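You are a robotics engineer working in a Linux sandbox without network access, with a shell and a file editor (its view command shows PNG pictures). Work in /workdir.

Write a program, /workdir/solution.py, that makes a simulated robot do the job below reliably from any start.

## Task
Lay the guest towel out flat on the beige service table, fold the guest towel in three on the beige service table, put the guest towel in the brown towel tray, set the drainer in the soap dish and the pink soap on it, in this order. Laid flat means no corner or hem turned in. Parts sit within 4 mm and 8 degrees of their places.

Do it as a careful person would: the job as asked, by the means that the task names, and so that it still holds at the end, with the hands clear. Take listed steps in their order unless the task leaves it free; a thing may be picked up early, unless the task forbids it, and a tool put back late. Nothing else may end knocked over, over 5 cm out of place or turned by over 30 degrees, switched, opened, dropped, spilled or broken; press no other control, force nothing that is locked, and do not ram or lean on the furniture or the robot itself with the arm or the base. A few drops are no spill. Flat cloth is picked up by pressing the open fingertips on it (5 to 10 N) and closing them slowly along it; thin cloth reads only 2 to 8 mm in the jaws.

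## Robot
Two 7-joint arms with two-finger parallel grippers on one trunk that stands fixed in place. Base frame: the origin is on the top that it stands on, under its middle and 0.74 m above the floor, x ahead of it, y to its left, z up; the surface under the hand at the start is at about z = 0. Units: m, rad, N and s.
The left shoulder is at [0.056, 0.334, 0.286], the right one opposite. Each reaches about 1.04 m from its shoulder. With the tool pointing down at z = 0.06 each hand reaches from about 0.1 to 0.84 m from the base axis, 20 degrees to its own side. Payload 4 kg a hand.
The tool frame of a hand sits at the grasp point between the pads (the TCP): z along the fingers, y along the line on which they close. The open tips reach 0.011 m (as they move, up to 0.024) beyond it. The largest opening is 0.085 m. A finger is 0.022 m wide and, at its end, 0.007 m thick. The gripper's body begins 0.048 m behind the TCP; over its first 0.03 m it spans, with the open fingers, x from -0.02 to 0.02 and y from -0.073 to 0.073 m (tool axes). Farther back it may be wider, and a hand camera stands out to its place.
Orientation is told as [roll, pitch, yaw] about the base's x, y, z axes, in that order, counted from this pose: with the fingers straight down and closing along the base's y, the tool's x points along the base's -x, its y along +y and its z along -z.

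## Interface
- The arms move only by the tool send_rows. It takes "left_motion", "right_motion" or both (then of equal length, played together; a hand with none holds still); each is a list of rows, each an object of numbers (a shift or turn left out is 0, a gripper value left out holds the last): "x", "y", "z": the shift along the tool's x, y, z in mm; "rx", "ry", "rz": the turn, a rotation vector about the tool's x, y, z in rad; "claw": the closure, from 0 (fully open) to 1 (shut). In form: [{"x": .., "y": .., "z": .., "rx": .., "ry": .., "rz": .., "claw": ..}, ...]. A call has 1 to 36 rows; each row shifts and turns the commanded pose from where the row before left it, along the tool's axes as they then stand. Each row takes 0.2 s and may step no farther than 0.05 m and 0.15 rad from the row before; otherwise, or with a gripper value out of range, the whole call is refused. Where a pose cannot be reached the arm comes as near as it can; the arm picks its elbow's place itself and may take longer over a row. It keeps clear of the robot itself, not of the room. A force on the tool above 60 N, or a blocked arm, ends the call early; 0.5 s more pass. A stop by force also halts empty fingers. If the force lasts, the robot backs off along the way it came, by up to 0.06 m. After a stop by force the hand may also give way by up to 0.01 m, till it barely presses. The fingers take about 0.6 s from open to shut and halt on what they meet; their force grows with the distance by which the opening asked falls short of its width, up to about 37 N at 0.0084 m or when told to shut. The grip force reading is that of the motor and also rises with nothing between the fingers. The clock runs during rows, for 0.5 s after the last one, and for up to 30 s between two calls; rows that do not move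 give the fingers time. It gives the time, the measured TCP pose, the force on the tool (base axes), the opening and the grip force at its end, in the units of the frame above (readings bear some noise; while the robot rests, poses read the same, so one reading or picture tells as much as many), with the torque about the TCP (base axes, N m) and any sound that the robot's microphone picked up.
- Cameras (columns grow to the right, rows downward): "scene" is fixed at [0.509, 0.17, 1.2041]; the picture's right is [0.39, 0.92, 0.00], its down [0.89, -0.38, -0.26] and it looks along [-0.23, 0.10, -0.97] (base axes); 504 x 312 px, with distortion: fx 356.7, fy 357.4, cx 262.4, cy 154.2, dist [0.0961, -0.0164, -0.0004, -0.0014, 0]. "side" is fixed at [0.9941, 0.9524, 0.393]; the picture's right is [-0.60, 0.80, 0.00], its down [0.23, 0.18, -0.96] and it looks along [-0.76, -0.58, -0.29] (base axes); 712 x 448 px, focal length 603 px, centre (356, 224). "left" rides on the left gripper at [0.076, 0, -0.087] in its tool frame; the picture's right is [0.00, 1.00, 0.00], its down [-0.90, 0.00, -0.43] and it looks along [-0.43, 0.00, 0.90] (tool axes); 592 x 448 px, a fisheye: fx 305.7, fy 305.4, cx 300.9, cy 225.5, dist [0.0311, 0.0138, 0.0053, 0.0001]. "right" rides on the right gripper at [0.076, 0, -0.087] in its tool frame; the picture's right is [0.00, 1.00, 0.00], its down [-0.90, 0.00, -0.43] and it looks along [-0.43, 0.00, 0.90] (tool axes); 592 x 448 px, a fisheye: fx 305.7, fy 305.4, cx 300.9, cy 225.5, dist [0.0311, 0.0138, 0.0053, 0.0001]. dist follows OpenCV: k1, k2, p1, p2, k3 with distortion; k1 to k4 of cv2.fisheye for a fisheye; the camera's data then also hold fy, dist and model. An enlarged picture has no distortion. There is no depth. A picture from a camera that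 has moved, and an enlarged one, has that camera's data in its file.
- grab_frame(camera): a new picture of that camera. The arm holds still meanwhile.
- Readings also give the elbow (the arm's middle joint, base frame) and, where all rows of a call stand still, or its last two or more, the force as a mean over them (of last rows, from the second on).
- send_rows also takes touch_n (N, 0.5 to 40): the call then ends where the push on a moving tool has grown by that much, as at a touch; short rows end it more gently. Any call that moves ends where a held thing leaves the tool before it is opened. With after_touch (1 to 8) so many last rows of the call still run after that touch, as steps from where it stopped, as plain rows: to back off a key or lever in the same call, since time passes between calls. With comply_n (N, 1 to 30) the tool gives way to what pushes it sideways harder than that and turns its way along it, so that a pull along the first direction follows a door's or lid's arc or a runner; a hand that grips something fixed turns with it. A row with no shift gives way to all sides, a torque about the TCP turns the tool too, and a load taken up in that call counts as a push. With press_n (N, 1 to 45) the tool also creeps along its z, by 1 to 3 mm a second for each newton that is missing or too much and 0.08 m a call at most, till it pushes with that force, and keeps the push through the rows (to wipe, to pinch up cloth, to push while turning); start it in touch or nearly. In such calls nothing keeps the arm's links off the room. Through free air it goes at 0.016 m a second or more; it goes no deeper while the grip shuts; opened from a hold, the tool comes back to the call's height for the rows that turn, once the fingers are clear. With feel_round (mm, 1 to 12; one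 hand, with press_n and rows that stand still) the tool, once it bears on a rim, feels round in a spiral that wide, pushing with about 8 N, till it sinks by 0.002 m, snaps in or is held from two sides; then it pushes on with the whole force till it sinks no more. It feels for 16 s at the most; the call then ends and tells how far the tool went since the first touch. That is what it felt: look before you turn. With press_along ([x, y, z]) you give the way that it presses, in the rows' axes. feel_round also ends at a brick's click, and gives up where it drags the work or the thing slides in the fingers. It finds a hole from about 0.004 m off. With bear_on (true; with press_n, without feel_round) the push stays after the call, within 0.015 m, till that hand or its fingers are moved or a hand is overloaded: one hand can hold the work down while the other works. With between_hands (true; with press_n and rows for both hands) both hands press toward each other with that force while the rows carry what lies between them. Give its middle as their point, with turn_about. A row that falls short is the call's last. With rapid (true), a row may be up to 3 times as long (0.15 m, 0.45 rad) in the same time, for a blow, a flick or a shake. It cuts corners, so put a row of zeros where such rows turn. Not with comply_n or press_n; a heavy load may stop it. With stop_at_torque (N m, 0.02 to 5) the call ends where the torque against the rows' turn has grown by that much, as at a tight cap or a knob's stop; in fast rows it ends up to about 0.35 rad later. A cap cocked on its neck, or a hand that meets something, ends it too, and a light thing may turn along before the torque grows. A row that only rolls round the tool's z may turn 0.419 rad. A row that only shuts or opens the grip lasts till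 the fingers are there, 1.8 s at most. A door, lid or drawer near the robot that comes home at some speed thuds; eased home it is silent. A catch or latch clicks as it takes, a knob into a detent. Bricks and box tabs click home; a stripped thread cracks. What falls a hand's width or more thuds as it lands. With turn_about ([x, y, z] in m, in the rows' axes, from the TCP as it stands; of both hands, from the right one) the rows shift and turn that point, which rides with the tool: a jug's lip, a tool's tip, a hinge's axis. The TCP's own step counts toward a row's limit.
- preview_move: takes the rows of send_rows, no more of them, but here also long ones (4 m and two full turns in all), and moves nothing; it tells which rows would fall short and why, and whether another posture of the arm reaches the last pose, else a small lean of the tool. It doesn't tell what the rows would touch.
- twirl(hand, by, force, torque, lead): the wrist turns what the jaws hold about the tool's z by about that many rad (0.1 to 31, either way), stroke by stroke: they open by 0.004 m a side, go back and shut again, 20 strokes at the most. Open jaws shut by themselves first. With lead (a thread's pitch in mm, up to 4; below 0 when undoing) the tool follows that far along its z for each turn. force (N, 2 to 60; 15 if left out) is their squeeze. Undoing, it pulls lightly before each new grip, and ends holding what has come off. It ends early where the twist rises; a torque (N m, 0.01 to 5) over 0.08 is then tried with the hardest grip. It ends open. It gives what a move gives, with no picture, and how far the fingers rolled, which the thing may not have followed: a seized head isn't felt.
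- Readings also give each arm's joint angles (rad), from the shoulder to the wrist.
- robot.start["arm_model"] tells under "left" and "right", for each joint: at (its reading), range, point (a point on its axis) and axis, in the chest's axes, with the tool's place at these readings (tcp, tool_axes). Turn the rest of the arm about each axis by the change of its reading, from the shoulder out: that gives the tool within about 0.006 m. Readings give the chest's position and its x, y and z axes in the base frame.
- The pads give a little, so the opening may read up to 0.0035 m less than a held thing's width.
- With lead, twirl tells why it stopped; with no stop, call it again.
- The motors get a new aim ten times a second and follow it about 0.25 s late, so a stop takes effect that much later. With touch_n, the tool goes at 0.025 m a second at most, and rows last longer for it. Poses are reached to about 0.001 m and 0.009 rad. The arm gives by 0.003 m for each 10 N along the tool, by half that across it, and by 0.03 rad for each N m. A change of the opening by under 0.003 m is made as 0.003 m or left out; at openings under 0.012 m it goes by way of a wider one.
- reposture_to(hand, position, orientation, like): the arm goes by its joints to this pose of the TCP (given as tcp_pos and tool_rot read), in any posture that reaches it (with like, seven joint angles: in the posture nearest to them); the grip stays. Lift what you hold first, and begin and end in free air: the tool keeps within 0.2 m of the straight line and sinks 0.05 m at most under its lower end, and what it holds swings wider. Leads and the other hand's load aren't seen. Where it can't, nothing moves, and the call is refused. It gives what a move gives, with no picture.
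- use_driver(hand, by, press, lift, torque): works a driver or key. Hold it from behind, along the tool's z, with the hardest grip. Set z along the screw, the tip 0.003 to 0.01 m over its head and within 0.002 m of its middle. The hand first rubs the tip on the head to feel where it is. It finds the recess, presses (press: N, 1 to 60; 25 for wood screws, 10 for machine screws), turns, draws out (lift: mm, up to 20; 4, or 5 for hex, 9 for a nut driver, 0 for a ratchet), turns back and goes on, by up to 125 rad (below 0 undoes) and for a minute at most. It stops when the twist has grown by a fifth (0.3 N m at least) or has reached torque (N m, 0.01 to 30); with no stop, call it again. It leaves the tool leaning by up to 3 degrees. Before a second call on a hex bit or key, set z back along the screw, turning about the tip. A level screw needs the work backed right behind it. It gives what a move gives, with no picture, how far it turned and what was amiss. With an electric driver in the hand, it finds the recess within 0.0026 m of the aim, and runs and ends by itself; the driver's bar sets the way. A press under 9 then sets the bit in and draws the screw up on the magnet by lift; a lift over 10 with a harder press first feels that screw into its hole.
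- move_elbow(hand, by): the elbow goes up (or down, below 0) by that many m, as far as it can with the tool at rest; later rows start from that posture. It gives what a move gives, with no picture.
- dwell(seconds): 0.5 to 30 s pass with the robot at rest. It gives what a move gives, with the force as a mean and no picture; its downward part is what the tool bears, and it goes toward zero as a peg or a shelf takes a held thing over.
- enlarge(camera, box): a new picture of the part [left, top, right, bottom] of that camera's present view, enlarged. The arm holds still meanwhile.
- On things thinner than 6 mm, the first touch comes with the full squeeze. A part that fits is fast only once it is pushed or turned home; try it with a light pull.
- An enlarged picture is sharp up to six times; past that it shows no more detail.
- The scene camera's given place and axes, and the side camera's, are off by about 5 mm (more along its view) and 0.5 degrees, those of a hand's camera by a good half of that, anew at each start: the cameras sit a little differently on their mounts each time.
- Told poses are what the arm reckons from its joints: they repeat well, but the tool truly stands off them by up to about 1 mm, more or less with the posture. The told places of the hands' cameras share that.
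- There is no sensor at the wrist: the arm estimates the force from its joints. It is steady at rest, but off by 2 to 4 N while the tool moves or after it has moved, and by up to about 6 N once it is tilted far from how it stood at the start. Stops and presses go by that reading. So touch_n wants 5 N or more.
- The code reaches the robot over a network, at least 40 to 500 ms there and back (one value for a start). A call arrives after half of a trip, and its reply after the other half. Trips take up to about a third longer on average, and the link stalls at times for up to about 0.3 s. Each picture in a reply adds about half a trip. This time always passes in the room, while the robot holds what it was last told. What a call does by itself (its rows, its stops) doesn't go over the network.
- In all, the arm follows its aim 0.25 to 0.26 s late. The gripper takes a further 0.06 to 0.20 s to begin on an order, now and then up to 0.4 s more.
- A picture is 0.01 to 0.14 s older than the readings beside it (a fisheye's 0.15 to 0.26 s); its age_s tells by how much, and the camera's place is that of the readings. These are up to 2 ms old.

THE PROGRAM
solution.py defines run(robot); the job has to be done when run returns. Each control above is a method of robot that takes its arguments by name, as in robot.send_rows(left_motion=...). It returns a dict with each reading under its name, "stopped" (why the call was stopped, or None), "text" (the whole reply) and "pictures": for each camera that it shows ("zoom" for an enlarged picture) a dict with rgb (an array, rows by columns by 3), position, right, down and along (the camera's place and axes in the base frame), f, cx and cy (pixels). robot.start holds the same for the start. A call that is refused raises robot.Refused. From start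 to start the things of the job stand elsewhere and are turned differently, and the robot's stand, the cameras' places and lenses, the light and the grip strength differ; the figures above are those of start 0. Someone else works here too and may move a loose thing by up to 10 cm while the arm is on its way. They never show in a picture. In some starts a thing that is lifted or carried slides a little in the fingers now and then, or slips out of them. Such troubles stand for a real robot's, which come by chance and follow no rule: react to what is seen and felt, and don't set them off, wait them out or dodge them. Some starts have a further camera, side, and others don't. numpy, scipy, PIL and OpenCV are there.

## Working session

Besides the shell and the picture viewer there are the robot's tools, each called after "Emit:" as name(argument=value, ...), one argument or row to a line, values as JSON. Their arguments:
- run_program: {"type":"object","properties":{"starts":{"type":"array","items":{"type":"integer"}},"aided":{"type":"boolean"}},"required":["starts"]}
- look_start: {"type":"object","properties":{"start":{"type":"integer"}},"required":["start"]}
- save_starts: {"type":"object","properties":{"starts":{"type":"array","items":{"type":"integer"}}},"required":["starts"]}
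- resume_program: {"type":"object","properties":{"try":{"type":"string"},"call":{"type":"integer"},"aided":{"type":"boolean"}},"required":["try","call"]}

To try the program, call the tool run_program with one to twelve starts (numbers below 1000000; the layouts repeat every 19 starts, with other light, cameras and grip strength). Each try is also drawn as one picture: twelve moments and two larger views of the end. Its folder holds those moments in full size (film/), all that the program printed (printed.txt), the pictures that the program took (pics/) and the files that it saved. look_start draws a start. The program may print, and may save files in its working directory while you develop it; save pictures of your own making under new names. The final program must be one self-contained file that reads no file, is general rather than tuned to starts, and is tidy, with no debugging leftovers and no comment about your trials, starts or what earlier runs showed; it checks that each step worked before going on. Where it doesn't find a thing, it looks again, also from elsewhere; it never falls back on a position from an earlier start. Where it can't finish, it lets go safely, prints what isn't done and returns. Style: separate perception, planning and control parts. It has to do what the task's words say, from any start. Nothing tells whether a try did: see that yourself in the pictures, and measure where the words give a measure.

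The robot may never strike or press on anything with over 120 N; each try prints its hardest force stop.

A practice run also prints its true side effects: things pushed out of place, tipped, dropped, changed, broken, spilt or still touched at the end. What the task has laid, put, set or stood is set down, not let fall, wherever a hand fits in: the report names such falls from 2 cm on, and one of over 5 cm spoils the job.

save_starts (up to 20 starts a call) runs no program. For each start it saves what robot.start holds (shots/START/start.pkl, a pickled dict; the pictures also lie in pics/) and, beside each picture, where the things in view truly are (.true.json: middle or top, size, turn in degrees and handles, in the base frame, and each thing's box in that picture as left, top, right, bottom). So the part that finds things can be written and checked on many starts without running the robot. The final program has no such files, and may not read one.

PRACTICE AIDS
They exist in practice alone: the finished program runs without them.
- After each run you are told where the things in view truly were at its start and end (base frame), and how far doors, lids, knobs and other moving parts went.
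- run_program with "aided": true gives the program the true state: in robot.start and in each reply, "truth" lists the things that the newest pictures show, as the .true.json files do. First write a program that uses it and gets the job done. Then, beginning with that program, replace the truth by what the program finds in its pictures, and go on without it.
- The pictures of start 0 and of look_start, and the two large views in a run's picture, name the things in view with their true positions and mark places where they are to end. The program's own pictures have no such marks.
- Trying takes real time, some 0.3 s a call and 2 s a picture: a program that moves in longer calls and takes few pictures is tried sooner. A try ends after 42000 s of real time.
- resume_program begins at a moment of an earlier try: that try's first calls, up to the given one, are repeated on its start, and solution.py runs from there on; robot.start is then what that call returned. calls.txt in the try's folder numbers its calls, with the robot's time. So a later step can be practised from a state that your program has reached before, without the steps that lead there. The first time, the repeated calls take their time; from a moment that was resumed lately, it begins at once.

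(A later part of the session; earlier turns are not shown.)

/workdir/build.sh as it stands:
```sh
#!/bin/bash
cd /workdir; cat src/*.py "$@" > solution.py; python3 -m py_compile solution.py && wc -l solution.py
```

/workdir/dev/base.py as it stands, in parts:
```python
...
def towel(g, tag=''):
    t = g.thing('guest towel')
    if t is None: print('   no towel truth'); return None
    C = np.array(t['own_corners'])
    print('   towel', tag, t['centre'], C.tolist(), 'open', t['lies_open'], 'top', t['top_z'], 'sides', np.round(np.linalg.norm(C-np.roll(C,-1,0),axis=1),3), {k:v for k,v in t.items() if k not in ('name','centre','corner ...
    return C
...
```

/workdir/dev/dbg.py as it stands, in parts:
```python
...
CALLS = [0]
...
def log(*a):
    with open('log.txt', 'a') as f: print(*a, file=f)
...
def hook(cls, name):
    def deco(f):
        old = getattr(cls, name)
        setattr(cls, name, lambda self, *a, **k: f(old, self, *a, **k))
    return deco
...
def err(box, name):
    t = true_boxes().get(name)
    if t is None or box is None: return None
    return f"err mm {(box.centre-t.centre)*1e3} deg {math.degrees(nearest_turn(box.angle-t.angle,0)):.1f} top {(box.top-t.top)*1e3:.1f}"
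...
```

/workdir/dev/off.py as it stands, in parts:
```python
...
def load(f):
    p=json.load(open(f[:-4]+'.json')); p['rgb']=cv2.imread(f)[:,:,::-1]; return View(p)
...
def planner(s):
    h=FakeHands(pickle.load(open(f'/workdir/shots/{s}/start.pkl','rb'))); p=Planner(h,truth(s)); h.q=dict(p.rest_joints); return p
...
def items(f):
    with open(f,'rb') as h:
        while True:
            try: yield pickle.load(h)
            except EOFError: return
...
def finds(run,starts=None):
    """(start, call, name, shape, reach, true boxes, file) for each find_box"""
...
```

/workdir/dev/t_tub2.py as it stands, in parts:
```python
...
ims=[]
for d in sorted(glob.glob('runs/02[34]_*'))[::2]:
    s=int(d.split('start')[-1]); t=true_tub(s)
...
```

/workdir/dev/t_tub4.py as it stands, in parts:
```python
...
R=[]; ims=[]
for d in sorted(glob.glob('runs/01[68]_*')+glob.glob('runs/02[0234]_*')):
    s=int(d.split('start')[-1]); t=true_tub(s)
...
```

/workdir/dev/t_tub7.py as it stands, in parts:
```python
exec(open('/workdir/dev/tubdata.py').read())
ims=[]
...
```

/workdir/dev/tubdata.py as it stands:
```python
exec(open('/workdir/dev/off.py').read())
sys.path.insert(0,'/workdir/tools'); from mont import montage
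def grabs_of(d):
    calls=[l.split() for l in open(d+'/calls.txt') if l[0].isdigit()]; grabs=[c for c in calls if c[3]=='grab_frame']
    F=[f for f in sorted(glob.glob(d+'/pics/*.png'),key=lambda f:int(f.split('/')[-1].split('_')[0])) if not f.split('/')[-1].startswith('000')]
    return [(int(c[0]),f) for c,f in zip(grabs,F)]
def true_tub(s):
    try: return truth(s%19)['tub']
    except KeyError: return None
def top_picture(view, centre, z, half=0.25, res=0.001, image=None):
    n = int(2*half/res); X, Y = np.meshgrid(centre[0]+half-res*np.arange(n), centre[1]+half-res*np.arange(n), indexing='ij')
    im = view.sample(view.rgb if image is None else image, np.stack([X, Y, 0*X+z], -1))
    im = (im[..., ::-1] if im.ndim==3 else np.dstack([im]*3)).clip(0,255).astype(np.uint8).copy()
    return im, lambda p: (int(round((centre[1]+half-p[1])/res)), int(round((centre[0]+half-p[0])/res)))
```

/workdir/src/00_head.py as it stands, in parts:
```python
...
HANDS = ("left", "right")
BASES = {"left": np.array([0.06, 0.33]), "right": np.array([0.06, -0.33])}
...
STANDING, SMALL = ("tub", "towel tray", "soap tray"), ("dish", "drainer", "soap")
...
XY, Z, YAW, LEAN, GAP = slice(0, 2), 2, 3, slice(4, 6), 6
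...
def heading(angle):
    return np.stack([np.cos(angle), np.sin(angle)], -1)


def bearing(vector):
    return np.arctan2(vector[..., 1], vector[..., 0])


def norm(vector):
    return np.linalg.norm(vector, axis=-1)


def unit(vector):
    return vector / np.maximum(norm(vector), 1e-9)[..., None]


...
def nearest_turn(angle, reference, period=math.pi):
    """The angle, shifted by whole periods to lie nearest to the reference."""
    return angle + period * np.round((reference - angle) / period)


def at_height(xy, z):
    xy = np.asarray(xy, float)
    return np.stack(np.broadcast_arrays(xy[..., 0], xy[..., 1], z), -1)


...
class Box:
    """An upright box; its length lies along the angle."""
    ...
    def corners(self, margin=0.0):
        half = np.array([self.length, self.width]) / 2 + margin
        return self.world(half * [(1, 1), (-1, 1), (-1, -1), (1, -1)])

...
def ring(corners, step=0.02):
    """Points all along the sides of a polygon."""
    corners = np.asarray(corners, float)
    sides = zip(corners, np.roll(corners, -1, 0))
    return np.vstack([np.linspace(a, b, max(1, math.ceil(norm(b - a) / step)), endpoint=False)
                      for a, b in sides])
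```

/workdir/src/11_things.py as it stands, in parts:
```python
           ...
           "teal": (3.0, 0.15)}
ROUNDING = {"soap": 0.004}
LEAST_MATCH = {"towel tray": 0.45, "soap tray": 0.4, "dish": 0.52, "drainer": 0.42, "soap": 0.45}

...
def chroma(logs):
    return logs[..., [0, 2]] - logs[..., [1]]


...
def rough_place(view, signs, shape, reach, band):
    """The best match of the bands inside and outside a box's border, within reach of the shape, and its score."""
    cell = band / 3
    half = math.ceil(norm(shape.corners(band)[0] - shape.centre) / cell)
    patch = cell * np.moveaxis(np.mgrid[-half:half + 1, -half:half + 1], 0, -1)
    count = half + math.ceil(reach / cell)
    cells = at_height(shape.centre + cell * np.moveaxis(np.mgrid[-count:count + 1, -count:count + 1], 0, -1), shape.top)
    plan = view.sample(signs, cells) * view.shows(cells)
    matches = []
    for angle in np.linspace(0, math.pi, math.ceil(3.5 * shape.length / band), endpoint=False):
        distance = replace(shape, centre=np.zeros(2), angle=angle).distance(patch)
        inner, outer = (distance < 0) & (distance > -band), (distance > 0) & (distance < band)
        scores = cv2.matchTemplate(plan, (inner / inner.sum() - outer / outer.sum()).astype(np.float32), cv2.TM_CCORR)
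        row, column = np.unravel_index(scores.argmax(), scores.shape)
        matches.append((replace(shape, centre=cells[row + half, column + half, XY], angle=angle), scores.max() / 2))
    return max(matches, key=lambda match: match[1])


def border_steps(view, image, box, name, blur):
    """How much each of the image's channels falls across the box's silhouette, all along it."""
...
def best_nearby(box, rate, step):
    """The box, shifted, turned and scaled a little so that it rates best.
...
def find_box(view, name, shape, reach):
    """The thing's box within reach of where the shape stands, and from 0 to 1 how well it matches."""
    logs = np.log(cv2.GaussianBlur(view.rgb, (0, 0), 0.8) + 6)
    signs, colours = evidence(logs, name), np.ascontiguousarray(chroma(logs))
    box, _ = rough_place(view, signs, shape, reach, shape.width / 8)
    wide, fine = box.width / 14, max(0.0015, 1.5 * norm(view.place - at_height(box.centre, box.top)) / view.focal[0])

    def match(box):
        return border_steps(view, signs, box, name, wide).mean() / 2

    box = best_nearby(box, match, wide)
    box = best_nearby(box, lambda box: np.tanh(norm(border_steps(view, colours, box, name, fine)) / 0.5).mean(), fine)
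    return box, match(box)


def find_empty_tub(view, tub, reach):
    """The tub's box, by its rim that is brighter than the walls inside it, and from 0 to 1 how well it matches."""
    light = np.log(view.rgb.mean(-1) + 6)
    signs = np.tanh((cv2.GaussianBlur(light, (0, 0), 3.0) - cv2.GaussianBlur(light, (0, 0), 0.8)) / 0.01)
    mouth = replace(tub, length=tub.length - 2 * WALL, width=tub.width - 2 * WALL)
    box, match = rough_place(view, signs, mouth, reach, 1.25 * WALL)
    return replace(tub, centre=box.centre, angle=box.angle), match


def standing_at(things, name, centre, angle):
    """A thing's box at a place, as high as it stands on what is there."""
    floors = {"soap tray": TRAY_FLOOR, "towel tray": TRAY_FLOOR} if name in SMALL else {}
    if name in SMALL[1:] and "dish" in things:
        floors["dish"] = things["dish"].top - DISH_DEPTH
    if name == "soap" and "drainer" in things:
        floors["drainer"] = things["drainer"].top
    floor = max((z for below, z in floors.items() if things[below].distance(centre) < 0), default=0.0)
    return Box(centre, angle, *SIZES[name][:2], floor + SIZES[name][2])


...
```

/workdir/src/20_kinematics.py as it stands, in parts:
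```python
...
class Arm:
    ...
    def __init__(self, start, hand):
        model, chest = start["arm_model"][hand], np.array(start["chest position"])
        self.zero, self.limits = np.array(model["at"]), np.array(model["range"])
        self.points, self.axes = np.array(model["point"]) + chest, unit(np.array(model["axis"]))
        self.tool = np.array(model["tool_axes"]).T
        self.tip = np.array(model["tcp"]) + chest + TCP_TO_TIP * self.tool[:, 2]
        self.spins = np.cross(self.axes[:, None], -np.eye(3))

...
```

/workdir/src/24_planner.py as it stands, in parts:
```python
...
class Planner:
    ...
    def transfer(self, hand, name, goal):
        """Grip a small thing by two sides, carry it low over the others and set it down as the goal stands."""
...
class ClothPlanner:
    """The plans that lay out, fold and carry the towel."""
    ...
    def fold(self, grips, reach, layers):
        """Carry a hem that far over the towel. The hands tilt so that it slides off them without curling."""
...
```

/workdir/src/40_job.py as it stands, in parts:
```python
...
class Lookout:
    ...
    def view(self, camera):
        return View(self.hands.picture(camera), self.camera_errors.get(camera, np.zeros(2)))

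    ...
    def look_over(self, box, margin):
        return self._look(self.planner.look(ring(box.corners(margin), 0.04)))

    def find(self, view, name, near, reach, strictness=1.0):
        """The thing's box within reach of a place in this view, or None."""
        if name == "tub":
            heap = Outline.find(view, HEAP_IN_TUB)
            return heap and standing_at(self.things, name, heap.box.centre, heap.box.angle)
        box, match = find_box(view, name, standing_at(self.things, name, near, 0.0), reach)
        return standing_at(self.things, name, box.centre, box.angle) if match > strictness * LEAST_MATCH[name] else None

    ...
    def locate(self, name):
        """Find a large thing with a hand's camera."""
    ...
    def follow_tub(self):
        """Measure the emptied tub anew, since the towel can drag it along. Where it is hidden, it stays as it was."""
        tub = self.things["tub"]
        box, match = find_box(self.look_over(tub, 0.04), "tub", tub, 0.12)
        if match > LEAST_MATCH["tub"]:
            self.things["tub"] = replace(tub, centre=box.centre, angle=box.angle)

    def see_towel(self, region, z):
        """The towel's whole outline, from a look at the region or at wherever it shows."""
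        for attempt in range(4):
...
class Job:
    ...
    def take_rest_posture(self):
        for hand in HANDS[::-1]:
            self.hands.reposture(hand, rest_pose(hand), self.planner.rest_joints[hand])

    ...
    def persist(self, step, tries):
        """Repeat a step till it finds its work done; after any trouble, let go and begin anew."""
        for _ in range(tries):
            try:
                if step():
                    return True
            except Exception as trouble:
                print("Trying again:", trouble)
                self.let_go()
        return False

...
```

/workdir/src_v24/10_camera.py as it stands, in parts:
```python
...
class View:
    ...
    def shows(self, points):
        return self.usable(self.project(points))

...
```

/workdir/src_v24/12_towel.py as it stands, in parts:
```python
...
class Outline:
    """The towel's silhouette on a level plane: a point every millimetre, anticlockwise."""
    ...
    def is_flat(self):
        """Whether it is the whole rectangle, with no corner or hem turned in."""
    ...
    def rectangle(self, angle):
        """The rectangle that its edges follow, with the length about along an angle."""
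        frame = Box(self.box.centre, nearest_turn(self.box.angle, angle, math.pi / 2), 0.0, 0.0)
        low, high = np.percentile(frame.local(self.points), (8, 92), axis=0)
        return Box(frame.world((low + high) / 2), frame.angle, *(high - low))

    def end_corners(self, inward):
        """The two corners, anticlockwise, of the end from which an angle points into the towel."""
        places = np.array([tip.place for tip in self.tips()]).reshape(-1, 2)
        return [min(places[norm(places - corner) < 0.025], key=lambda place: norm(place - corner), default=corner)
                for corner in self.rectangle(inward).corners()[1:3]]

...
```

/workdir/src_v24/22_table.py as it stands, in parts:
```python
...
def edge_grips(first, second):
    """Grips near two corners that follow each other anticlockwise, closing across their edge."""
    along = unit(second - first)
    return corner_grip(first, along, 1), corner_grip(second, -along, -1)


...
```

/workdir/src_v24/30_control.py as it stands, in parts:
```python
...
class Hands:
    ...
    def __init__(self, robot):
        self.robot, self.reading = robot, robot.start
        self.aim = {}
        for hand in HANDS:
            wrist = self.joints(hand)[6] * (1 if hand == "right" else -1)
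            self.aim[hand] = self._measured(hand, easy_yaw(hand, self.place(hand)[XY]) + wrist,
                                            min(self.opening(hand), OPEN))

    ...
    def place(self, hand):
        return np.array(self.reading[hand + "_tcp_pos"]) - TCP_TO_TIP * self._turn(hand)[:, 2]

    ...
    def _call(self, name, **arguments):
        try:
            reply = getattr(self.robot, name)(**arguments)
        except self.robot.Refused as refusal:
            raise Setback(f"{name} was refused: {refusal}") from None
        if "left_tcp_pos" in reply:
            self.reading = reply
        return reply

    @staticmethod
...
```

View /workdir/view/m.jpg

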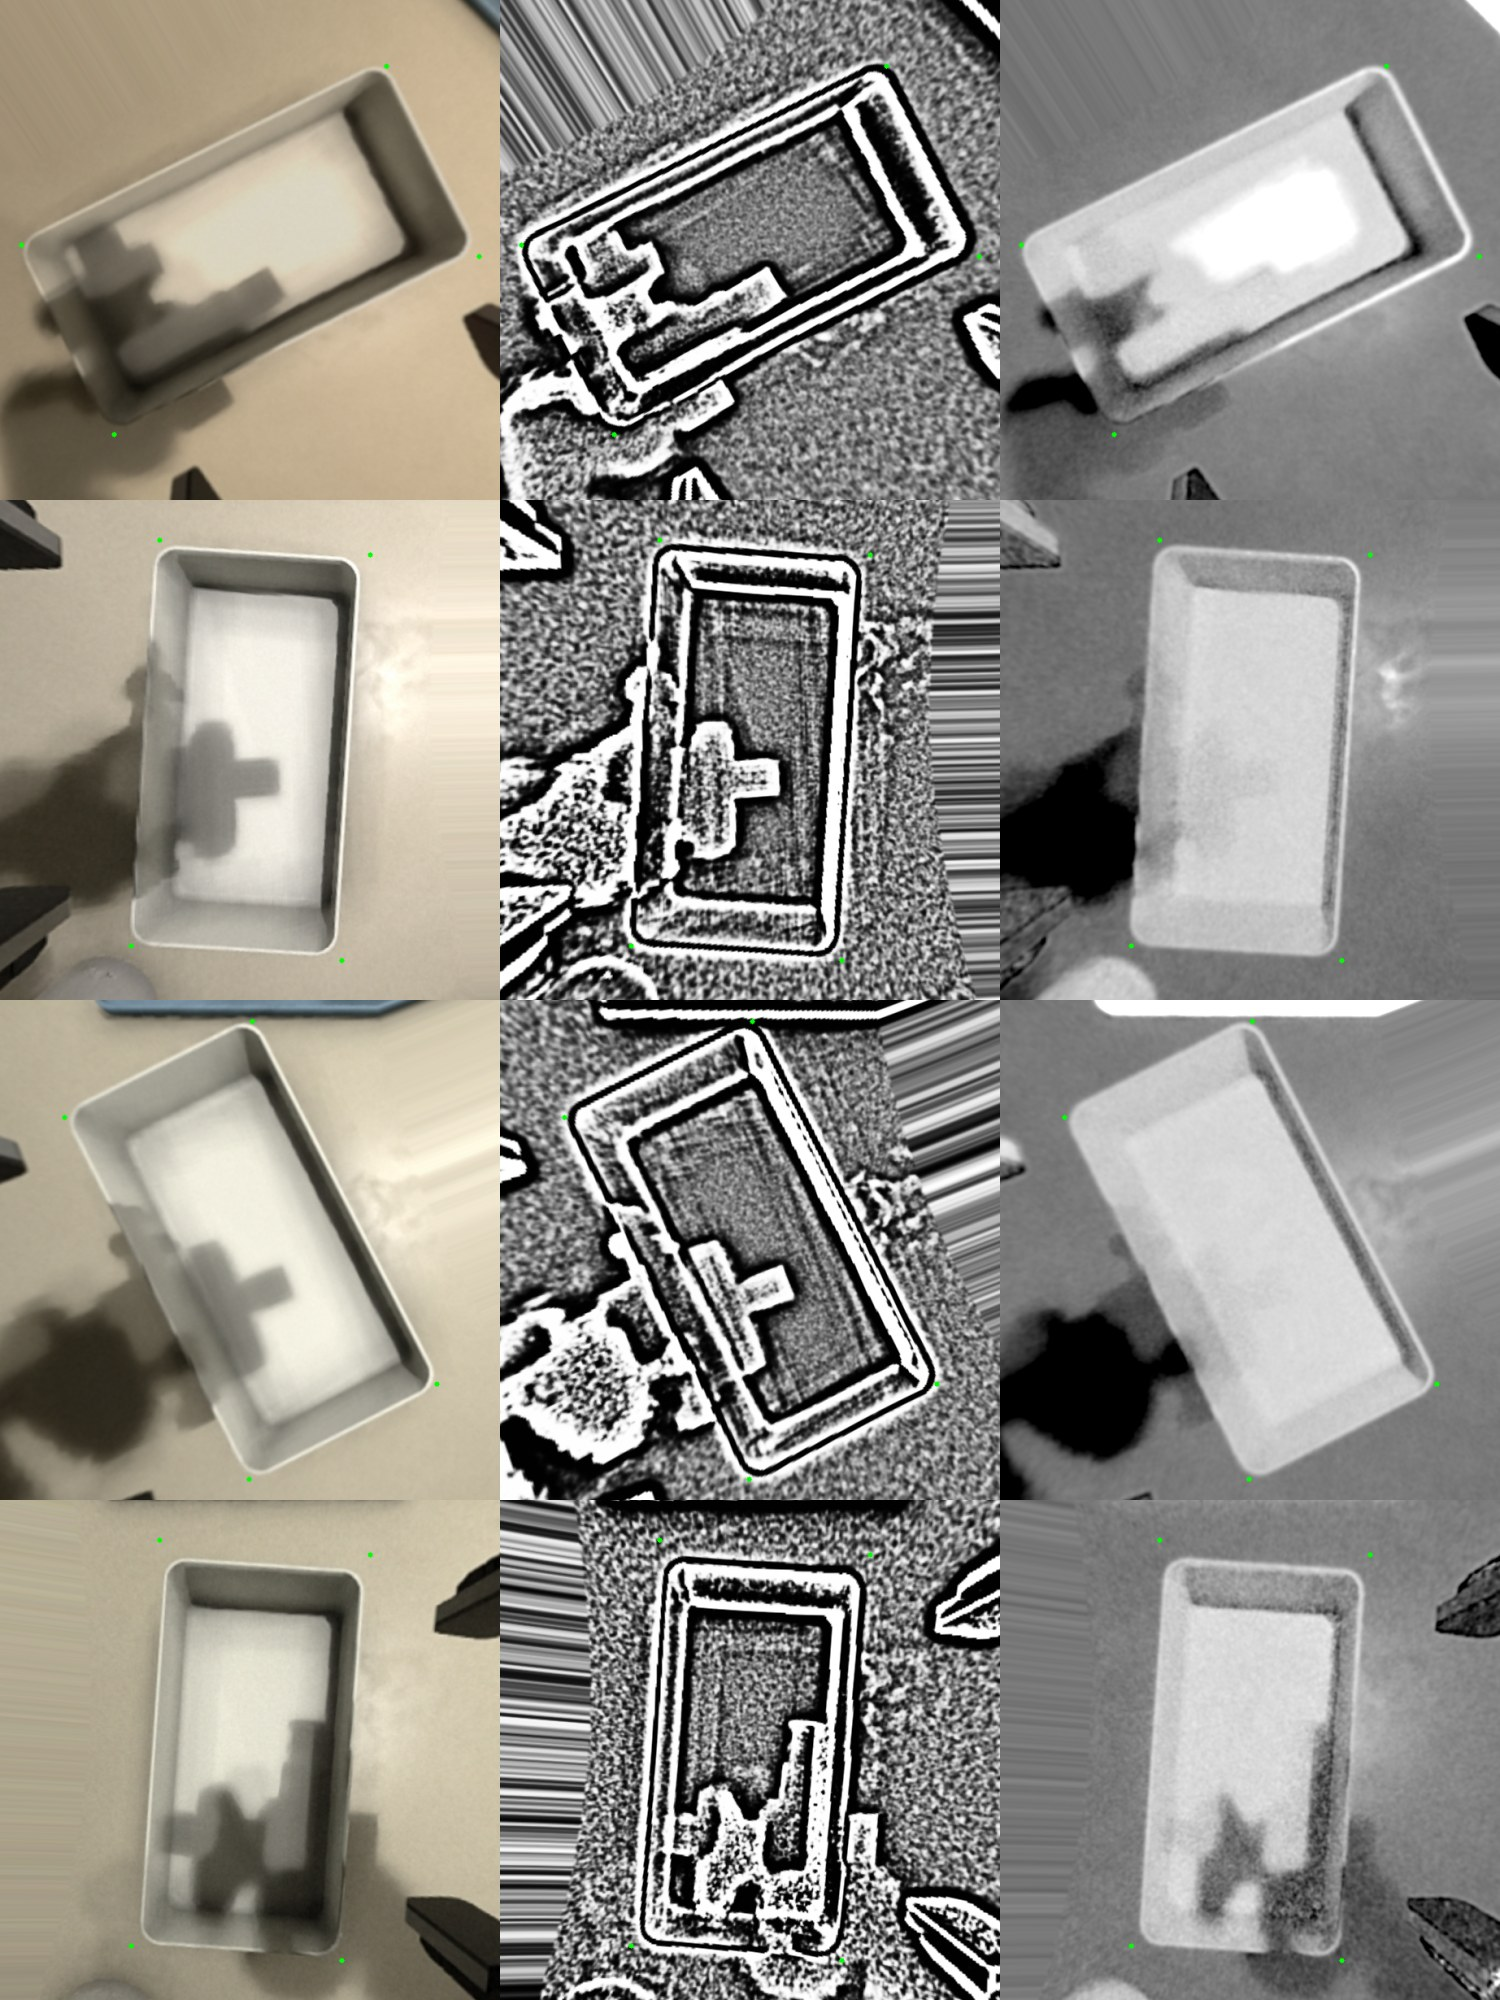

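```bash
cd /workdir; cat > dev/t_tub8.py <<'EOF'
exec(open('/workdir/dev/tubdata.py').read())
D=[(s,c,load(f),shape,T['tub']) for s,c,n,shape,reach,T,f in finds(26) if n=='tub']
def fit(view,tub,reach,k,sig,thr,band):
    logs=np.log(view.rgb+6)
    pale=(chroma(logs)@heading(2.15)-k*logs[...,1]).astype(np.float32)
    signs=np.tanh((cv2.GaussianBlur(pale,(0,0),1.0)-cv2.GaussianBlur(pale,(0,0),sig))/thr)
    box,m=max((rough_place(view,signs,replace(tub,length=sc*tub.length,width=sc*tub.width),reach,band) for sc in (0.97,1.02)),key=lambda x:x[1])
    match=lambda b: border_steps(view,signs,b,'tub',band/3).mean()/2
    box=best_nearby(box,match,band/2)
    return box,match(box)
for P in eval(sys.argv[1]):
    E=[];M=[];F=[];t0=time.time()
    for s,c,v,shape,t in D:
        b,m=fit(v,shape,0.06,*P)
        b=standing_at({},'tub',b.centre,nearest_turn(b.angle,t.angle)); E.append(norm(b.corners()-t.corners()).max()*1e3); M.append(m)
        if c<30: F.append(fit(v,replace(shape,centre=t.centre+0.1*heading(s)),0.06,*P)[1])
    E,M=np.array(E),np.array(M)
    print(P,'err',np.percentile(E,(50,90,100)).round(1),'match',np.percentile(M,(0,10,50)).round(2),'false',np.sort(F)[-3:].round(2),[(D[i][0],int(E[i]),round(float(M[i]),2)) for i in np.flatnonzero(E>7)],f'{(time.time()-t0)/48:.1f}s',flush=True)
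EOF
(python3 dev/t_tub8.py "[(0,4,0.004,0.008),(0.04,4,0.004,0.008),(0.08,4,0.004,0.008),(-0.04,4,0.004,0.008)]" > /tmp/a.txt 2>&1 & python3 dev/t_tub8.py "[(0,8,0.006,0.012),(0.04,8,0.006,0.012),(0.08,8,0.006,0.012),(0.06,12,0.01,0.016)]" > /tmp/b.txt 2>&1; wait); cat /tmp/a.txt /tmp/b.txt
```

```text
(0, 4, 0.004, 0.008) err [ 3.7  6.1 17. ] match [0.37 0.69 0.8 ] false [0.43 0.47 0.54] [(1013, 17, 0.37), (1015, 7, 0.8), (1028, 7, 0.73), (25, 15, 0.49)] 0.6s
(0.04, 4, 0.004, 0.008) err [ 3.3  4.8 15. ] match [0.51 0.69 0.81] false [0.43 0.45 0.48] [(1013, 15, 0.51), (1015, 7, 0.79), (1028, 7, 0.73)] 0.6s
(0.08, 4, 0.004, 0.008) err [3.2 5.  7.8] match [0.41 0.68 0.8 ] false [0.39 0.4  0.41] [(1015, 7, 0.76), (1028, 7, 0.72)] 0.6s
(-0.04, 4, 0.004, 0.008) err [ 3.7 11.6 23. ] match [0.43 0.56 0.76] false [0.42 0.49 0.56] [(1013, 22, 0.45), (1015, 7, 0.79), (1020, 20, 0.43), (1020, 22, 0.45), (1028, 7, 0.72), (25, 15, 0.52)] 0.6s
(0, 8, 0.006, 0.012) err [ 3.8  8.  46. ] match [0.29 0.54 0.74] false [0.43 0.43 0.45] [(1013, 29, 0.34), (1015, 7, 0.7), (1028, 46, 0.49), (1028, 8, 0.52), (25, 41, 0.29)] 0.3s
(0.04, 8, 0.006, 0.012) err [ 3.4  5.9 23.9] match [0.29 0.58 0.79] false [0.44 0.45 0.46] [(1028, 8, 0.53), (25, 23, 0.29)] 0.3s
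(0.08, 8, 0.006, 0.012) err [3.7 5.1 8.7] match [0.47 0.63 0.83] false [0.45 0.47 0.47] [(1028, 7, 0.53), (25, 8, 0.47)] 0.2s
(0.06, 12, 0.01, 0.016) err [ 3.3  6.4 56.9] match [0.31 0.49 0.77] false [0.43 0.44 0.45] [(1028, 56, 0.43), (1028, 56, 0.39), (25, 27, 0.31)] 0.2s
```

```bash
cd /workdir; python3 - <<'EOF'
import re
def sub(p,a,b):
    s=open(p).read(); assert s.count(a)==1,(p,a,s.count(a)); open(p,'w').write(s.replace(a,b))
p='src/11_things.py'
s=open(p).read(); a=s.index('def find_empty_tub'); b=s.index('def standing_at')
s=s[:a]+'''def find_empty_tub(view, tub, reach):
    """Like find_box, by the step from the tub's white to the table's beige. Shade warms both alike."""
    logs = np.log(view.rgb + 6)
    white = (chroma(logs) @ heading(WHITE_HUE) - 0.07 * logs[..., 1]).astype(np.float32)
    signs = np.tanh((cv2.GaussianBlur(white, (0, 0), 1.0) - cv2.GaussianBlur(white, (0, 0), 4.0)) / 0.004)
    shapes = [replace(tub, length=scale * tub.length, width=scale * tub.width) for scale in (0.955, 0.985, 1.015)]

    def match(box):
        return border_steps(view, signs, box, "tub", 0.0027).mean() / 2

    box = max((best_nearby(rough_place(view, signs, shape, reach, 0.008)[0], match, 0.004) for shape in shapes), key=match)
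    return box, match(box)


'''+s[b:]
s=s.replace('ROUNDING = {','WHITE_HUE = 2.15\nROUNDING = {').replace('LEAST_MATCH = {','LEAST_MATCH = {"tub": 0.56, ')
open(p,'w').write(s)
EOF
cat > dev/t_tub9.py <<'EOF'
exec(open('/workdir/dev/tubdata.py').read())
if sys.argv[1]=='e': D=[(s,c,f,shape,T['tub']) for s,c,n,shape,reach,T,f in finds(26) if n=='tub']
else:
    D=[]
    for d in sorted(glob.glob('runs/01[68]_*')+glob.glob('runs/02[0234]_*')):
        s=int(d.split('start')[-1]); t=true_tub(s)
        for c,f in grabs_of(d):
            if c<16 and 'scene' not in f:
                v=load(f)
                if v.shows(at_height(ring(t.corners(0.01)),0.065)).mean()>0.95 and v.place[2]>0.25 and norm(v.place[:2]-t.centre)<0.2:
                    D.append((s,c,f,replace(t,centre=t.centre+[0.011,-0.007]),t)); break
E=[];M=[];F=[0];t0=time.time()
for s,c,f,shape,t in D:
    v=load(f); b,m=find_empty_tub(v,shape,0.11)
    b=standing_at({},'tub',b.centre,nearest_turn(b.angle,t.angle)); E.append(norm(b.corners()-t.corners()).max()*1e3); M.append(m)
    if sys.argv[1]=='e': F.append(find_empty_tub(v,replace(shape,centre=t.centre+0.17*heading(s+c)),0.11)[1])
E,M=np.array(E),np.array(M)
print(len(D),'err',np.percentile(E,(50,90,100)).round(1),'match',np.percentile(M,(0,10,50)).round(2),'false',np.sort(F)[-5:].round(2),[(D[i][0],int(E[i]),round(float(M[i]),2)) for i in np.flatnonzero((E>7)|(M<0.56)&(sys.argv[1]=='e'))],f'{(time.time()-t0)/len(D):.1f}s',flush=True)
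EOF
(python3 dev/t_tub9.py e > /tmp/a.txt 2>&1 & python3 dev/t_tub9.py f > /tmp/b.txt 2>&1; wait); cat /tmp/a.txt /tmp/b.txt
```

```text
36 err [3.2 4.7 7.7] match [0.55 0.68 0.8 ] false [0.41 0.43 0.45 0.45 0.53] [(1015, 7, 0.77), (1028, 7, 0.72), (25, 2, 0.55)] 2.0s
72 err [ 5.7 11.7 22.8] match [0.39 0.49 0.67] false [0] [(19, 7, 0.72), (22, 7, 0.53), (25, 9, 0.39), (26, 22, 0.51), (9, 7, 0.61), (38, 11, 0.72), (41, 11, 0.51), (44, 11, 0.62), (45, 9, 0.57), (47, 9, 0.53), (49, 7, 0.75), (52, 11, 0.84), (56, 8, 0.6), (67, 10, 0.46), (61, 12, 0.76), (68, 9, 0.76), (71, 15, 0.71), (76, 9, 0.68), (1015, 14, 0.74), (1025, 9, 0.61), (1026, 9, 0.68), (1027, 7, 0.65), (1028, 8, 0.6), (1029, 16, 0.45)] 1.0s
```

```bash
cd /workdir; cat runs/02[026]*/log.txt runs/01[68]*/log.txt | grep -o "stopped in row.*" | sed 's/[0-9.]\+/N/g; s/left\|right/H/g' | cut -c1-130 | sort | uniq -c | sort -rn | head; grep -l "passed its limit" runs/*/log.txt runs/*/printed.txt; cat runs/02[026]*/log.txt | grep " lower " | head -3
```

```text
   1001 stopped in row N (H hand): the force on the tool changed by as much as was asked; the commanded pose now lies on the row's line, a
      1 stopped in row N (H hand): the held thing H the tool; the commanded pose is now the measured one {'H': (array([N, N, N  , N, N   ,
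      1 stopped in row N (H hand): the held thing H the tool; the commanded pose is now the measured one {'H': (array([ N, -N,  N ,  N,  N
      1 stopped in row N (H hand): the held thing H the tool; the commanded pose is now the measured one {'H': (array([ N,  N,  N,  N,  N,
      1 stopped in row N (H hand): the held thing H the tool; the commanded pose is now the measured one {'H': (array([ N,  N,  N,  N,  N 
      1 stopped in row N (H hand): the held thing H the tool; the commanded pose is now the measured one {'H': (array([ N,  N,  N,  N   , 
      1 stopped in row N (H hand): the held thing H the tool; the commanded pose is now the measured one {'H': (array([ N,  N ,  N,  N ,  
      1 stopped in row N (H hand): the held thing H the tool; the commanded pose is now the measured one [(N, [N, -N, -N]), (N, [-N, -N, N
runs/024_start1020/printed.txt
runs/025_start1020/printed.txt
     lower [19] left 0.0070 stopped in row 12 (left hand): the force on the tool changed by as much as was asked; the commanded pose now lies on the row's line, as far along as the tool got [0.4, -0.7, 1.3]
     lower [32] right 0.0054 stopped in row 7 (right hand): the force on the tool changed by as much as was asked; the commanded pose now lies on the row's line, as far along as the tool got [-0.1, 0.1, 3.9]
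     lower [33] left 0.0051 stopped in row 7 (left hand): the force on the tool changed by as much as was asked; the commanded pose now lies on the row's line, as far along as the tool got [-1.1, -1.9, 3.2]
```

```bash
cd /workdir; python3 - <<'EOF'
def sub(p,a,b):
    s=open(p).read(); assert s.count(a)==1,(p,a,s.count(a)); open(p,'w').write(s.replace(a,b))
sub('src/11_things.py','''    box = max((best_nearby(rough_place(view, signs, shape, reach, 0.008)[0], match, 0.004) for shape in shapes), key=match)
    return box, match(box)
''','''    boxes = [best_nearby(rough_place(view, signs, shape, reach, 0.008), match, 0.004) for shape in shapes]
    return max(((box, match(box)) for box in boxes), key=lambda rated: rated[1])
''')
sub('src/11_things.py','''    """The best match of the bands inside and outside a box's border, within reach of the shape, and its score."""''','''    """The shape, moved within reach so that the bands inside and outside its border match best."""''')
sub('src/11_things.py','''angle=angle), scores.max() / 2))
    return max(matches, key=lambda match: match[1])
''','''angle=angle), scores.max()))
    return max(matches, key=lambda match: match[1])[0]
''')
sub('src/11_things.py','box, _ = rough_place(','box = rough_place(')
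sub('src/40_job.py','''        tub = self.things["tub"]
        box, match = find_box(self.look_over(tub, 0.04), "tub", tub, 0.12)
        if match > LEAST_MATCH["tub"]:
            self.things["tub"] = replace(tub, centre=box.centre, angle=box.angle)
''','''        tub = self.things["tub"]
        for margin in (0.04, 0.12):
            box, match = find_empty_tub(self.look_over(tub, margin), tub, 0.11)
            if match > LEAST_MATCH["tub"]:
                self.things["tub"] = replace(tub, centre=box.centre, angle=box.angle)
                return
''')
sub('src/30_control.py','''        self.aim = {}
''','''        self.aim, self.knocks = {}, 0
''')
sub('src/30_control.py','''            self.reading = reply
''','''            self.reading = reply
        self.knocks += "passed its limit" in (reply.get("stopped") or "")
''')
sub('src/40_job.py','''        for _ in range(tries):
            try:
''','''        for _ in range(tries):
            if self.hands.knocks > 3:
                print("The hands keep knocking into something; giving up.")
                break
            try:
''')
EOF
./build.sh; awk 'length>120' solution.py; diff -r src_v24 src; sed -i 's/err\b/err/' dev/t_tub9.py; python3 dev/t_tub9.py e
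```

```text
1847 solution.py
diff -r src_v24/00_head.py src/00_head.py
33c33
< TRAY_FLOOR, DISH_DEPTH = 0.004, 0.011
---
> TRAY_FLOOR, DISH_DEPTH, WALL = 0.004, 0.011, 0.004
145,148c145,149
< def rim_walls(box, thickness=0.004):
<     """The four walls of an open box."""
<     corners = box.corners(-thickness / 2)
<     return [Box((a + b) / 2, bearing(b - a), norm(b - a), thickness, box.top)
---
> def rim_walls(box, margin=0.0):
>     """The four walls of an open box, grown outwards and upwards by a margin."""
>     thickness = WALL + margin
>     corners = box.corners(margin - thickness / 2)
>     return [Box((a + b) / 2, bearing(b - a), norm(b - a) + thickness, thickness, box.top + margin)
diff -r src_v24/11_things.py src/11_things.py
10a11
> WHITE_HUE = 2.15
12c13
< LEAST_MATCH = {"towel tray": 0.45, "soap tray": 0.4, "dish": 0.52, "drainer": 0.42, "soap": 0.45}
---
> LEAST_MATCH = {"tub": 0.56, "towel tray": 0.45, "soap tray": 0.4, "dish": 0.52, "drainer": 0.42, "soap": 0.45}
48,50c49,51
< def rough_place(view, signs, shape, reach):
<     """The best match of a box's border within reach of where the shape stands, and its score."""
<     cell, band = shape.width / 24, shape.width / 8
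---
> def rough_place(view, signs, shape, reach, band):
>     """The shape, moved within reach so that the bands inside and outside its border match best."""
>     cell = band / 3
57c58
<     for angle in np.arange(0, math.pi, math.pi / 45):
---
>     for angle in np.linspace(0, math.pi, math.ceil(3.5 * shape.length / band), endpoint=False):
62,63c63,64
<         matches.append((replace(shape, centre=cells[row + half, column + half, XY], angle=angle), scores.max() / 2))
<     return max(matches, key=lambda match: match[1])
---
>         matches.append((replace(shape, centre=cells[row + half, column + half, XY], angle=angle), scores.max()))
>     return max(matches, key=lambda match: match[1])[0]
99c100
<     box, _ = rough_place(view, signs, shape, reach)
---
>     box = rough_place(view, signs, shape, reach, shape.width / 8)
107a109,122
> 
> 
> def find_empty_tub(view, tub, reach):
>     """Like find_box, by the step from the tub's white to the table's beige. Shade warms both alike."""
>     logs = np.log(view.rgb + 6)
>     white = (chroma(logs) @ heading(WHITE_HUE) - 0.07 * logs[..., 1]).astype(np.float32)
>     signs = np.tanh((cv2.GaussianBlur(white, (0, 0), 1.0) - cv2.GaussianBlur(white, (0, 0), 4.0)) / 0.004)
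>     shapes = [replace(tub, length=scale * tub.length, width=scale * tub.width) for scale in (0.955, 0.985, 1.015)]
> 
>     def match(box):
>         return border_steps(view, signs, box, "tub", 0.0027).mean() / 2
> 
>     boxes = [best_nearby(rough_place(view, signs, shape, reach, 0.008), match, 0.004) for shape in shapes]
>     return max(((box, match(box)) for box in boxes), key=lambda rated: rated[1])
diff -r src_v24/20_kinematics.py src/20_kinematics.py
140c140
<         self.least_room = np.minimum(self._room(HANDS).min(1) - 0.003, 0)
---
>         self.least_room = np.minimum(self._room(self.balls).min(1) - 0.003, 0)
142,144c142,144
<     def _room(self, hands):
<         """The least room to the things on the table, and to the table and the robot."""
<         things = [np.full(len(self.alive), 1.0)]
---
>     def _room(self, before):
>         """The least room to the things on the table, on the way from these balls, and to the table and the robot."""
>         things, radii = np.ones(len(self.alive)), BALL_RADII[:HAND_COUNT + 3]
146,147c146,147
<         for hand in hands:
<             balls, radii = self.balls[hand][:, :HAND_COUNT + 3], BALL_RADII[:HAND_COUNT + 3]
---
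>         for hand in before:
>             balls = self.balls[hand][:, :len(radii)]
149,154c149,156
<             robot.append((balls[..., 2] - radii)[:, FINGER_COUNT:].min(1) + 0.01)
<             if (balls[..., 2] - radii).min() < 0.1:
<                 for box in self.solids:
<                     away = np.hypot(np.maximum(box.distance(balls), 0), np.maximum(balls[..., 2] - box.top, 0))
<                     things.append((away - radii).min(1))
<         return np.array([np.min(things, 0), np.min(robot, 0)])
---
>             robot.append((balls[..., Z] - radii)[:, FINGER_COUNT:].min(1) + 0.01)
>             swept = np.linspace(balls, before[hand][:, :len(radii)], 3, endpoint=False)
>             low = np.nonzero(swept[..., Z] - radii < 0.1)
>             centres = swept[low]
>             gaps = [np.hypot(np.maximum(box.distance(centres), 0), np.maximum(centres[:, Z] - box.top, 0))
>                     for box in self.solids]
>             np.minimum.at(things, low[1], np.min(gaps, 0, initial=1.0) - radii[low[2]])
>         return np.array([things, np.min(robot, 0)])
157a160
>         before = {hand: self.balls[hand] for hand in poses}
167c170
<         things, robot = self._room(poses)
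---
>         things, robot = self._room(before)
diff -r src_v24/24_planner.py src/24_planner.py
13a14
> WALL_MARGINS = {"tub": 0.007, "towel tray": 0.0}
100c101,102
<         return [wall for name in ("tub", "towel tray") if name in self.things for wall in rim_walls(self.things[name])]
---
>         return [wall for name, margin in WALL_MARGINS.items() if name in self.things
>                 for wall in rim_walls(self.things[name], margin)]
diff -r src_v24/30_control.py src/30_control.py
16c16
<         self.aim = {}
---
>         self.aim, self.knocks = {}, 0
54a55
>         self.knocks += "passed its limit" in (reply.get("stopped") or "")
diff -r src_v24/40_job.py src/40_job.py
56a57,65
>     def follow_tub(self):
>         """Measure the emptied tub anew, since the towel can drag it along. Where it is hidden, it stays as it was."""
>         tub = self.things["tub"]
>         for margin in (0.04, 0.12):
>             box, match = find_empty_tub(self.look_over(tub, margin), tub, 0.11)
>             if match > LEAST_MATCH["tub"]:
>                 self.things["tub"] = replace(tub, centre=box.centre, angle=box.angle)
>                 return
> 
112a122,123
>         if self.region and self.folds < 2:
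>             self.lookout.follow_tub()
404a416,418
>             if self.hands.knocks > 3:
>                 print("The hands keep knocking into something; giving up.")
>                 break
36 err [3.2 4.7 7.7] match [0.55 0.68 0.8 ] false [0.41 0.43 0.45 0.45 0.53] [(1015, 7, 0.77), (1028, 7, 0.72), (25, 2, 0.55)] 2.1s
```

```bash
cd /workdir; cat > dev/t_reg.py <<'EOF'
import sys,glob
tree=sys.argv[1]
exec(open('/workdir/dev/tubdata.py').read().replace("open('/workdir/dev/off.py').read()",f"open('/workdir/dev/off.py').read().replace('/workdir/src/','/workdir/{tree}/')"))
R={}
for s,c,n,shape,reach,T,f in finds(20):
    if n not in T or 'scene' in f: continue
    b,m=find_box(load(f),n,shape,reach); R.setdefault(n,[]).append((norm(b.centre-T[n].centre)*1e3,m))
for n,r in R.items(): r=np.array(r); print(n,len(r),np.percentile(r[:,0],(50,90,100)).round(1),np.percentile(r[:,1],(0,10,50)).round(2),flush=True)
row=[]
for s in range(19):
    p=planner(s); T=p.things; hand=min(HANDS,key=lambda h:norm(BASES[h]-T['soap tray'].centre))
    T['tub']=replace(T['tub'],centre=T['tub'].centre+0.015*unit(T['soap tray'].centre-T['tub'].centre))
    g=standing_at(T,'drainer',T['dish'].centre,T['dish'].angle); a=p.transfer(hand,'drainer',g); T['drainer']=g
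    b=p.transfer(hand,'soap',standing_at(T,'soap',g.centre,g.angle))
    row.append([None if x is None else (x['touch'][hand][0,[2,3,6]].round(2).tolist(),round(float(norm(x['touch'][hand][0,LEAN])),2)) for x in (a,b)])
    print(s,row[-1])
for d in sorted(glob.glob('runs/02[34]_*')):
    s=int(d.split('start')[-1]); p=planner(s%19); c=ClothPlanner(p); out=[]; last=-9
    for k,f in grabs_of(d):
        if 'scene' in f or json.load(open(f[:-4]+'.json'))['position'][2]<0.28 or s==1020: continue
        o=Outline.find(load(f),0.005)
        if o is None or not o.seen.all(): continue
        if o.is_flat() or (k-last<24 and 0.66<o.area/0.1215<0.75):
            first=o.is_flat(); a=nearest_turn(o.box.angle,bearing(-o.centre)) if first else inward+math.pi
            for ang in ((a,a+math.pi) if first else (a,)):
                plan=c.fold(edge_grips(*o.end_corners(ang)),0.278 if first else o.rectangle(ang).length,1 if first else 2)
                if plan: break
            out.append(('F' if first else 'S')+('-' if plan is None else '+' if ang==a else 'r'))
            if first: inward,last=ang,k
    print(s,*out,flush=True)
EOF
(python3 dev/t_reg.py src_v24 > /tmp/a.txt 2>&1 &  python3 dev/t_reg.py src > /tmp/b.txt 2>&1; wait); head -5 /tmp/a.txt; head -5 /tmp/b.txt; diff /tmp/a.txt /tmp/b.txt | tail -n +10; tail -24 /tmp/b.txt | tr '\n' ';'
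```

```text
towel tray 28 [2.2 4.4 6.7] [0.81 0.94 0.98]
soap tray 24 [2.5 3.8 8.3] [0.59 0.63 0.7 ]
dish 72 [2.3 3.6 8.8] [0.69 0.77 0.86]
drainer 72 [2.4 3.6 5.2] [0.58 0.68 0.87]
soap 62 [ 2.2  4.1 10.4] [0.5  0.77 0.89]
towel tray 28 [2.2 4.4 6.7] [0.81 0.94 0.98]
soap tray 24 [2.6 3.8 8.3] [0.59 0.63 0.7 ]
dish 72 [2.3 3.6 8.8] [0.69 0.77 0.86]
drainer 72 [2.4 3.6 5.2] [0.58 0.68 0.87]
soap 62 [ 2.2  4.1 10.4] [0.5  0.77 0.89]
1007 F+ S+;1008 F+ S+;1009 F+ S+;1010 F+ S+;1011 F+ S+;1012 F+ S+;1013 F+ S+ F+ S+;1014 F+ S+ S+;1015 F+ S+ F+ F+ S-;1016 F+ S+;1017 F+ S+;1018 F+ S+;1019 F+ S+;1020;1021 F+ S+;1022 Fr S+;1023 F+ S+;1024 F+ S+;1025 F+ S+;1026 F+ S+;1027 F+ S+;1028 F+ S+;1029 F+ S+;1030 F+ F+ S+;
```

```bash
cd /workdir; cat > dev/rehook.py <<'EOF'

@hook(Job, 'survey')
def _(old, self):
    self.take_rest_posture()
    self.planner.things['tub'] = Box(np.array([0.297, 0.202]), 3.0688, 0.26, 0.135, 0.065)
    for name in STANDING[1:]: self.lookout.locate(name)
    self.towel.region = Box(np.array([0.38, -0.08]), 0.0, 0.5, 0.25)
    return True
EOF
cat >> dev/dbg.py <<'EOF'
@hook(Lookout, 'follow_tub')
def _(old, self):
    c = CALLS[0]; before = self.things['tub']; old(self)
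    log(f'TUB [{CALLS[0]}] calls {CALLS[0]-c}', 'kept' if self.things['tub'] is before else 'new', err(self.things['tub'], 'tub'))
EOF
./build.sh dev/dbg.py dev/rehook.py
```

```text
1981 solution.py
```

Emit:
resume_program(
  try="024_start1020",
  call=71,
  aided=true,
)

```text
start 1020: the program ran to its end; ended at 945 s after 361 calls; force stops 0; side effects: none; picture: runs/027_start1020/film.png
truly, at the start (base frame, m): guest towel middle [0.291, 0.197, 0.024], its own corners [[0.406, 0.15, 0.007], [0.396, 0.255, 0.007], [0.189, 0.267, 0.024], [0.163, 0.145, 0.048]], 26% lying open; beige service table top [0.33, -0.15, 0.0], turned 90.0 degrees; towel tray top [0.501, -0.38, 0.004], turned 108.0 degrees; soap drainer middle [0.58, 0.214, 0.014], turned 180.0 degrees; guest soap middle [0.58, 0.294, 0.015], turned 180.0 degrees; soap tray middle [0.58, 0.2, 0.006], turned 90.0 degrees; soap dish middle [0.58, 0.12, 0.012], turned 180.0 degrees; laundry tub middle [0.29, 0.199, 0.033], turned 86.0 degrees
truly, at the end (base frame, m): guest towel middle [0.508, -0.376, 0.015], its own corners [[0.387, -0.478, 0.012], [0.645, -0.385, 0.013], [0.61, -0.263, 0.03], [0.359, -0.356, 0.028]], 35% lying open; beige service table top [0.33, -0.15, 0.0], turned 90.0 degrees; towel tray top [0.501, -0.38, 0.004], turned 108.0 degrees; soap drainer middle [0.579, 0.12, 0.019], turned 180.0 degrees; guest soap middle [0.578, 0.12, 0.04], turned -180.0 degrees; brown towel tray middle [0.501, -0.38, 0.011], turned 108.0 degrees; laundry tub middle [0.279, 0.2, 0.033], turned 86.0 degrees; soap tray middle [0.58, 0.201, 0.006], turned 90.0 degrees
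The fold is untidy; laying the towel out again.
The job is done.
```

```bash
cd /workdir; grep TUB runs/027_start1020/log.txt | head -30; ./build.sh; wc solution.py; awk 'length>120' solution.py | wc -l; grep -n -i "truth\|debug\|dbg\|open(\|pickle\|imwrite" solution.py | head; python3 -m pyflakes solution.py 2>&1 | head
```

```text
TUB [10] calls 2 new err mm [1.147 1.853] deg 0.1 top 0.0
TUB [28] calls 2 new err mm [-2.863 -2.679] deg 0.3 top 0.0
TUB [52] calls 2 new err mm [0.782 3.457] deg 0.2 top 0.0
TUB [69] calls 2 new err mm [1.286 3.213] deg 0.2 top 0.0
TUB [106] calls 2 new err mm [2.4   0.331] deg 0.1 top 0.0
TUB [124] calls 2 new err mm [1.032 2.496] deg 0.0 top 0.0
TUB [144] calls 2 new err mm [0.59  3.088] deg 0.1 top 0.0
TUB [164] calls 2 new err mm [1.238 3.394] deg -0.3 top 0.0
TUB [178] calls 2 new err mm [1.428 4.065] deg -0.1 top 0.0
TUB [196] calls 2 new err mm [0.364 3.104] deg -0.2 top 0.0
TUB [214] calls 2 new err mm [0.996 2.992] deg -0.3 top 0.0
TUB [238] calls 2 new err mm [0.806 3.163] deg 0.1 top 0.0
TUB [256] calls 2 new err mm [1.663 0.688] deg -0.3 top 0.0
TUB [271] calls 2 new err mm [2.316 1.465] deg -0.7 top 0.0
1847 solution.py
 1847 10473 91248 solution.py
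0
python3.13: No module named pyflakes
```

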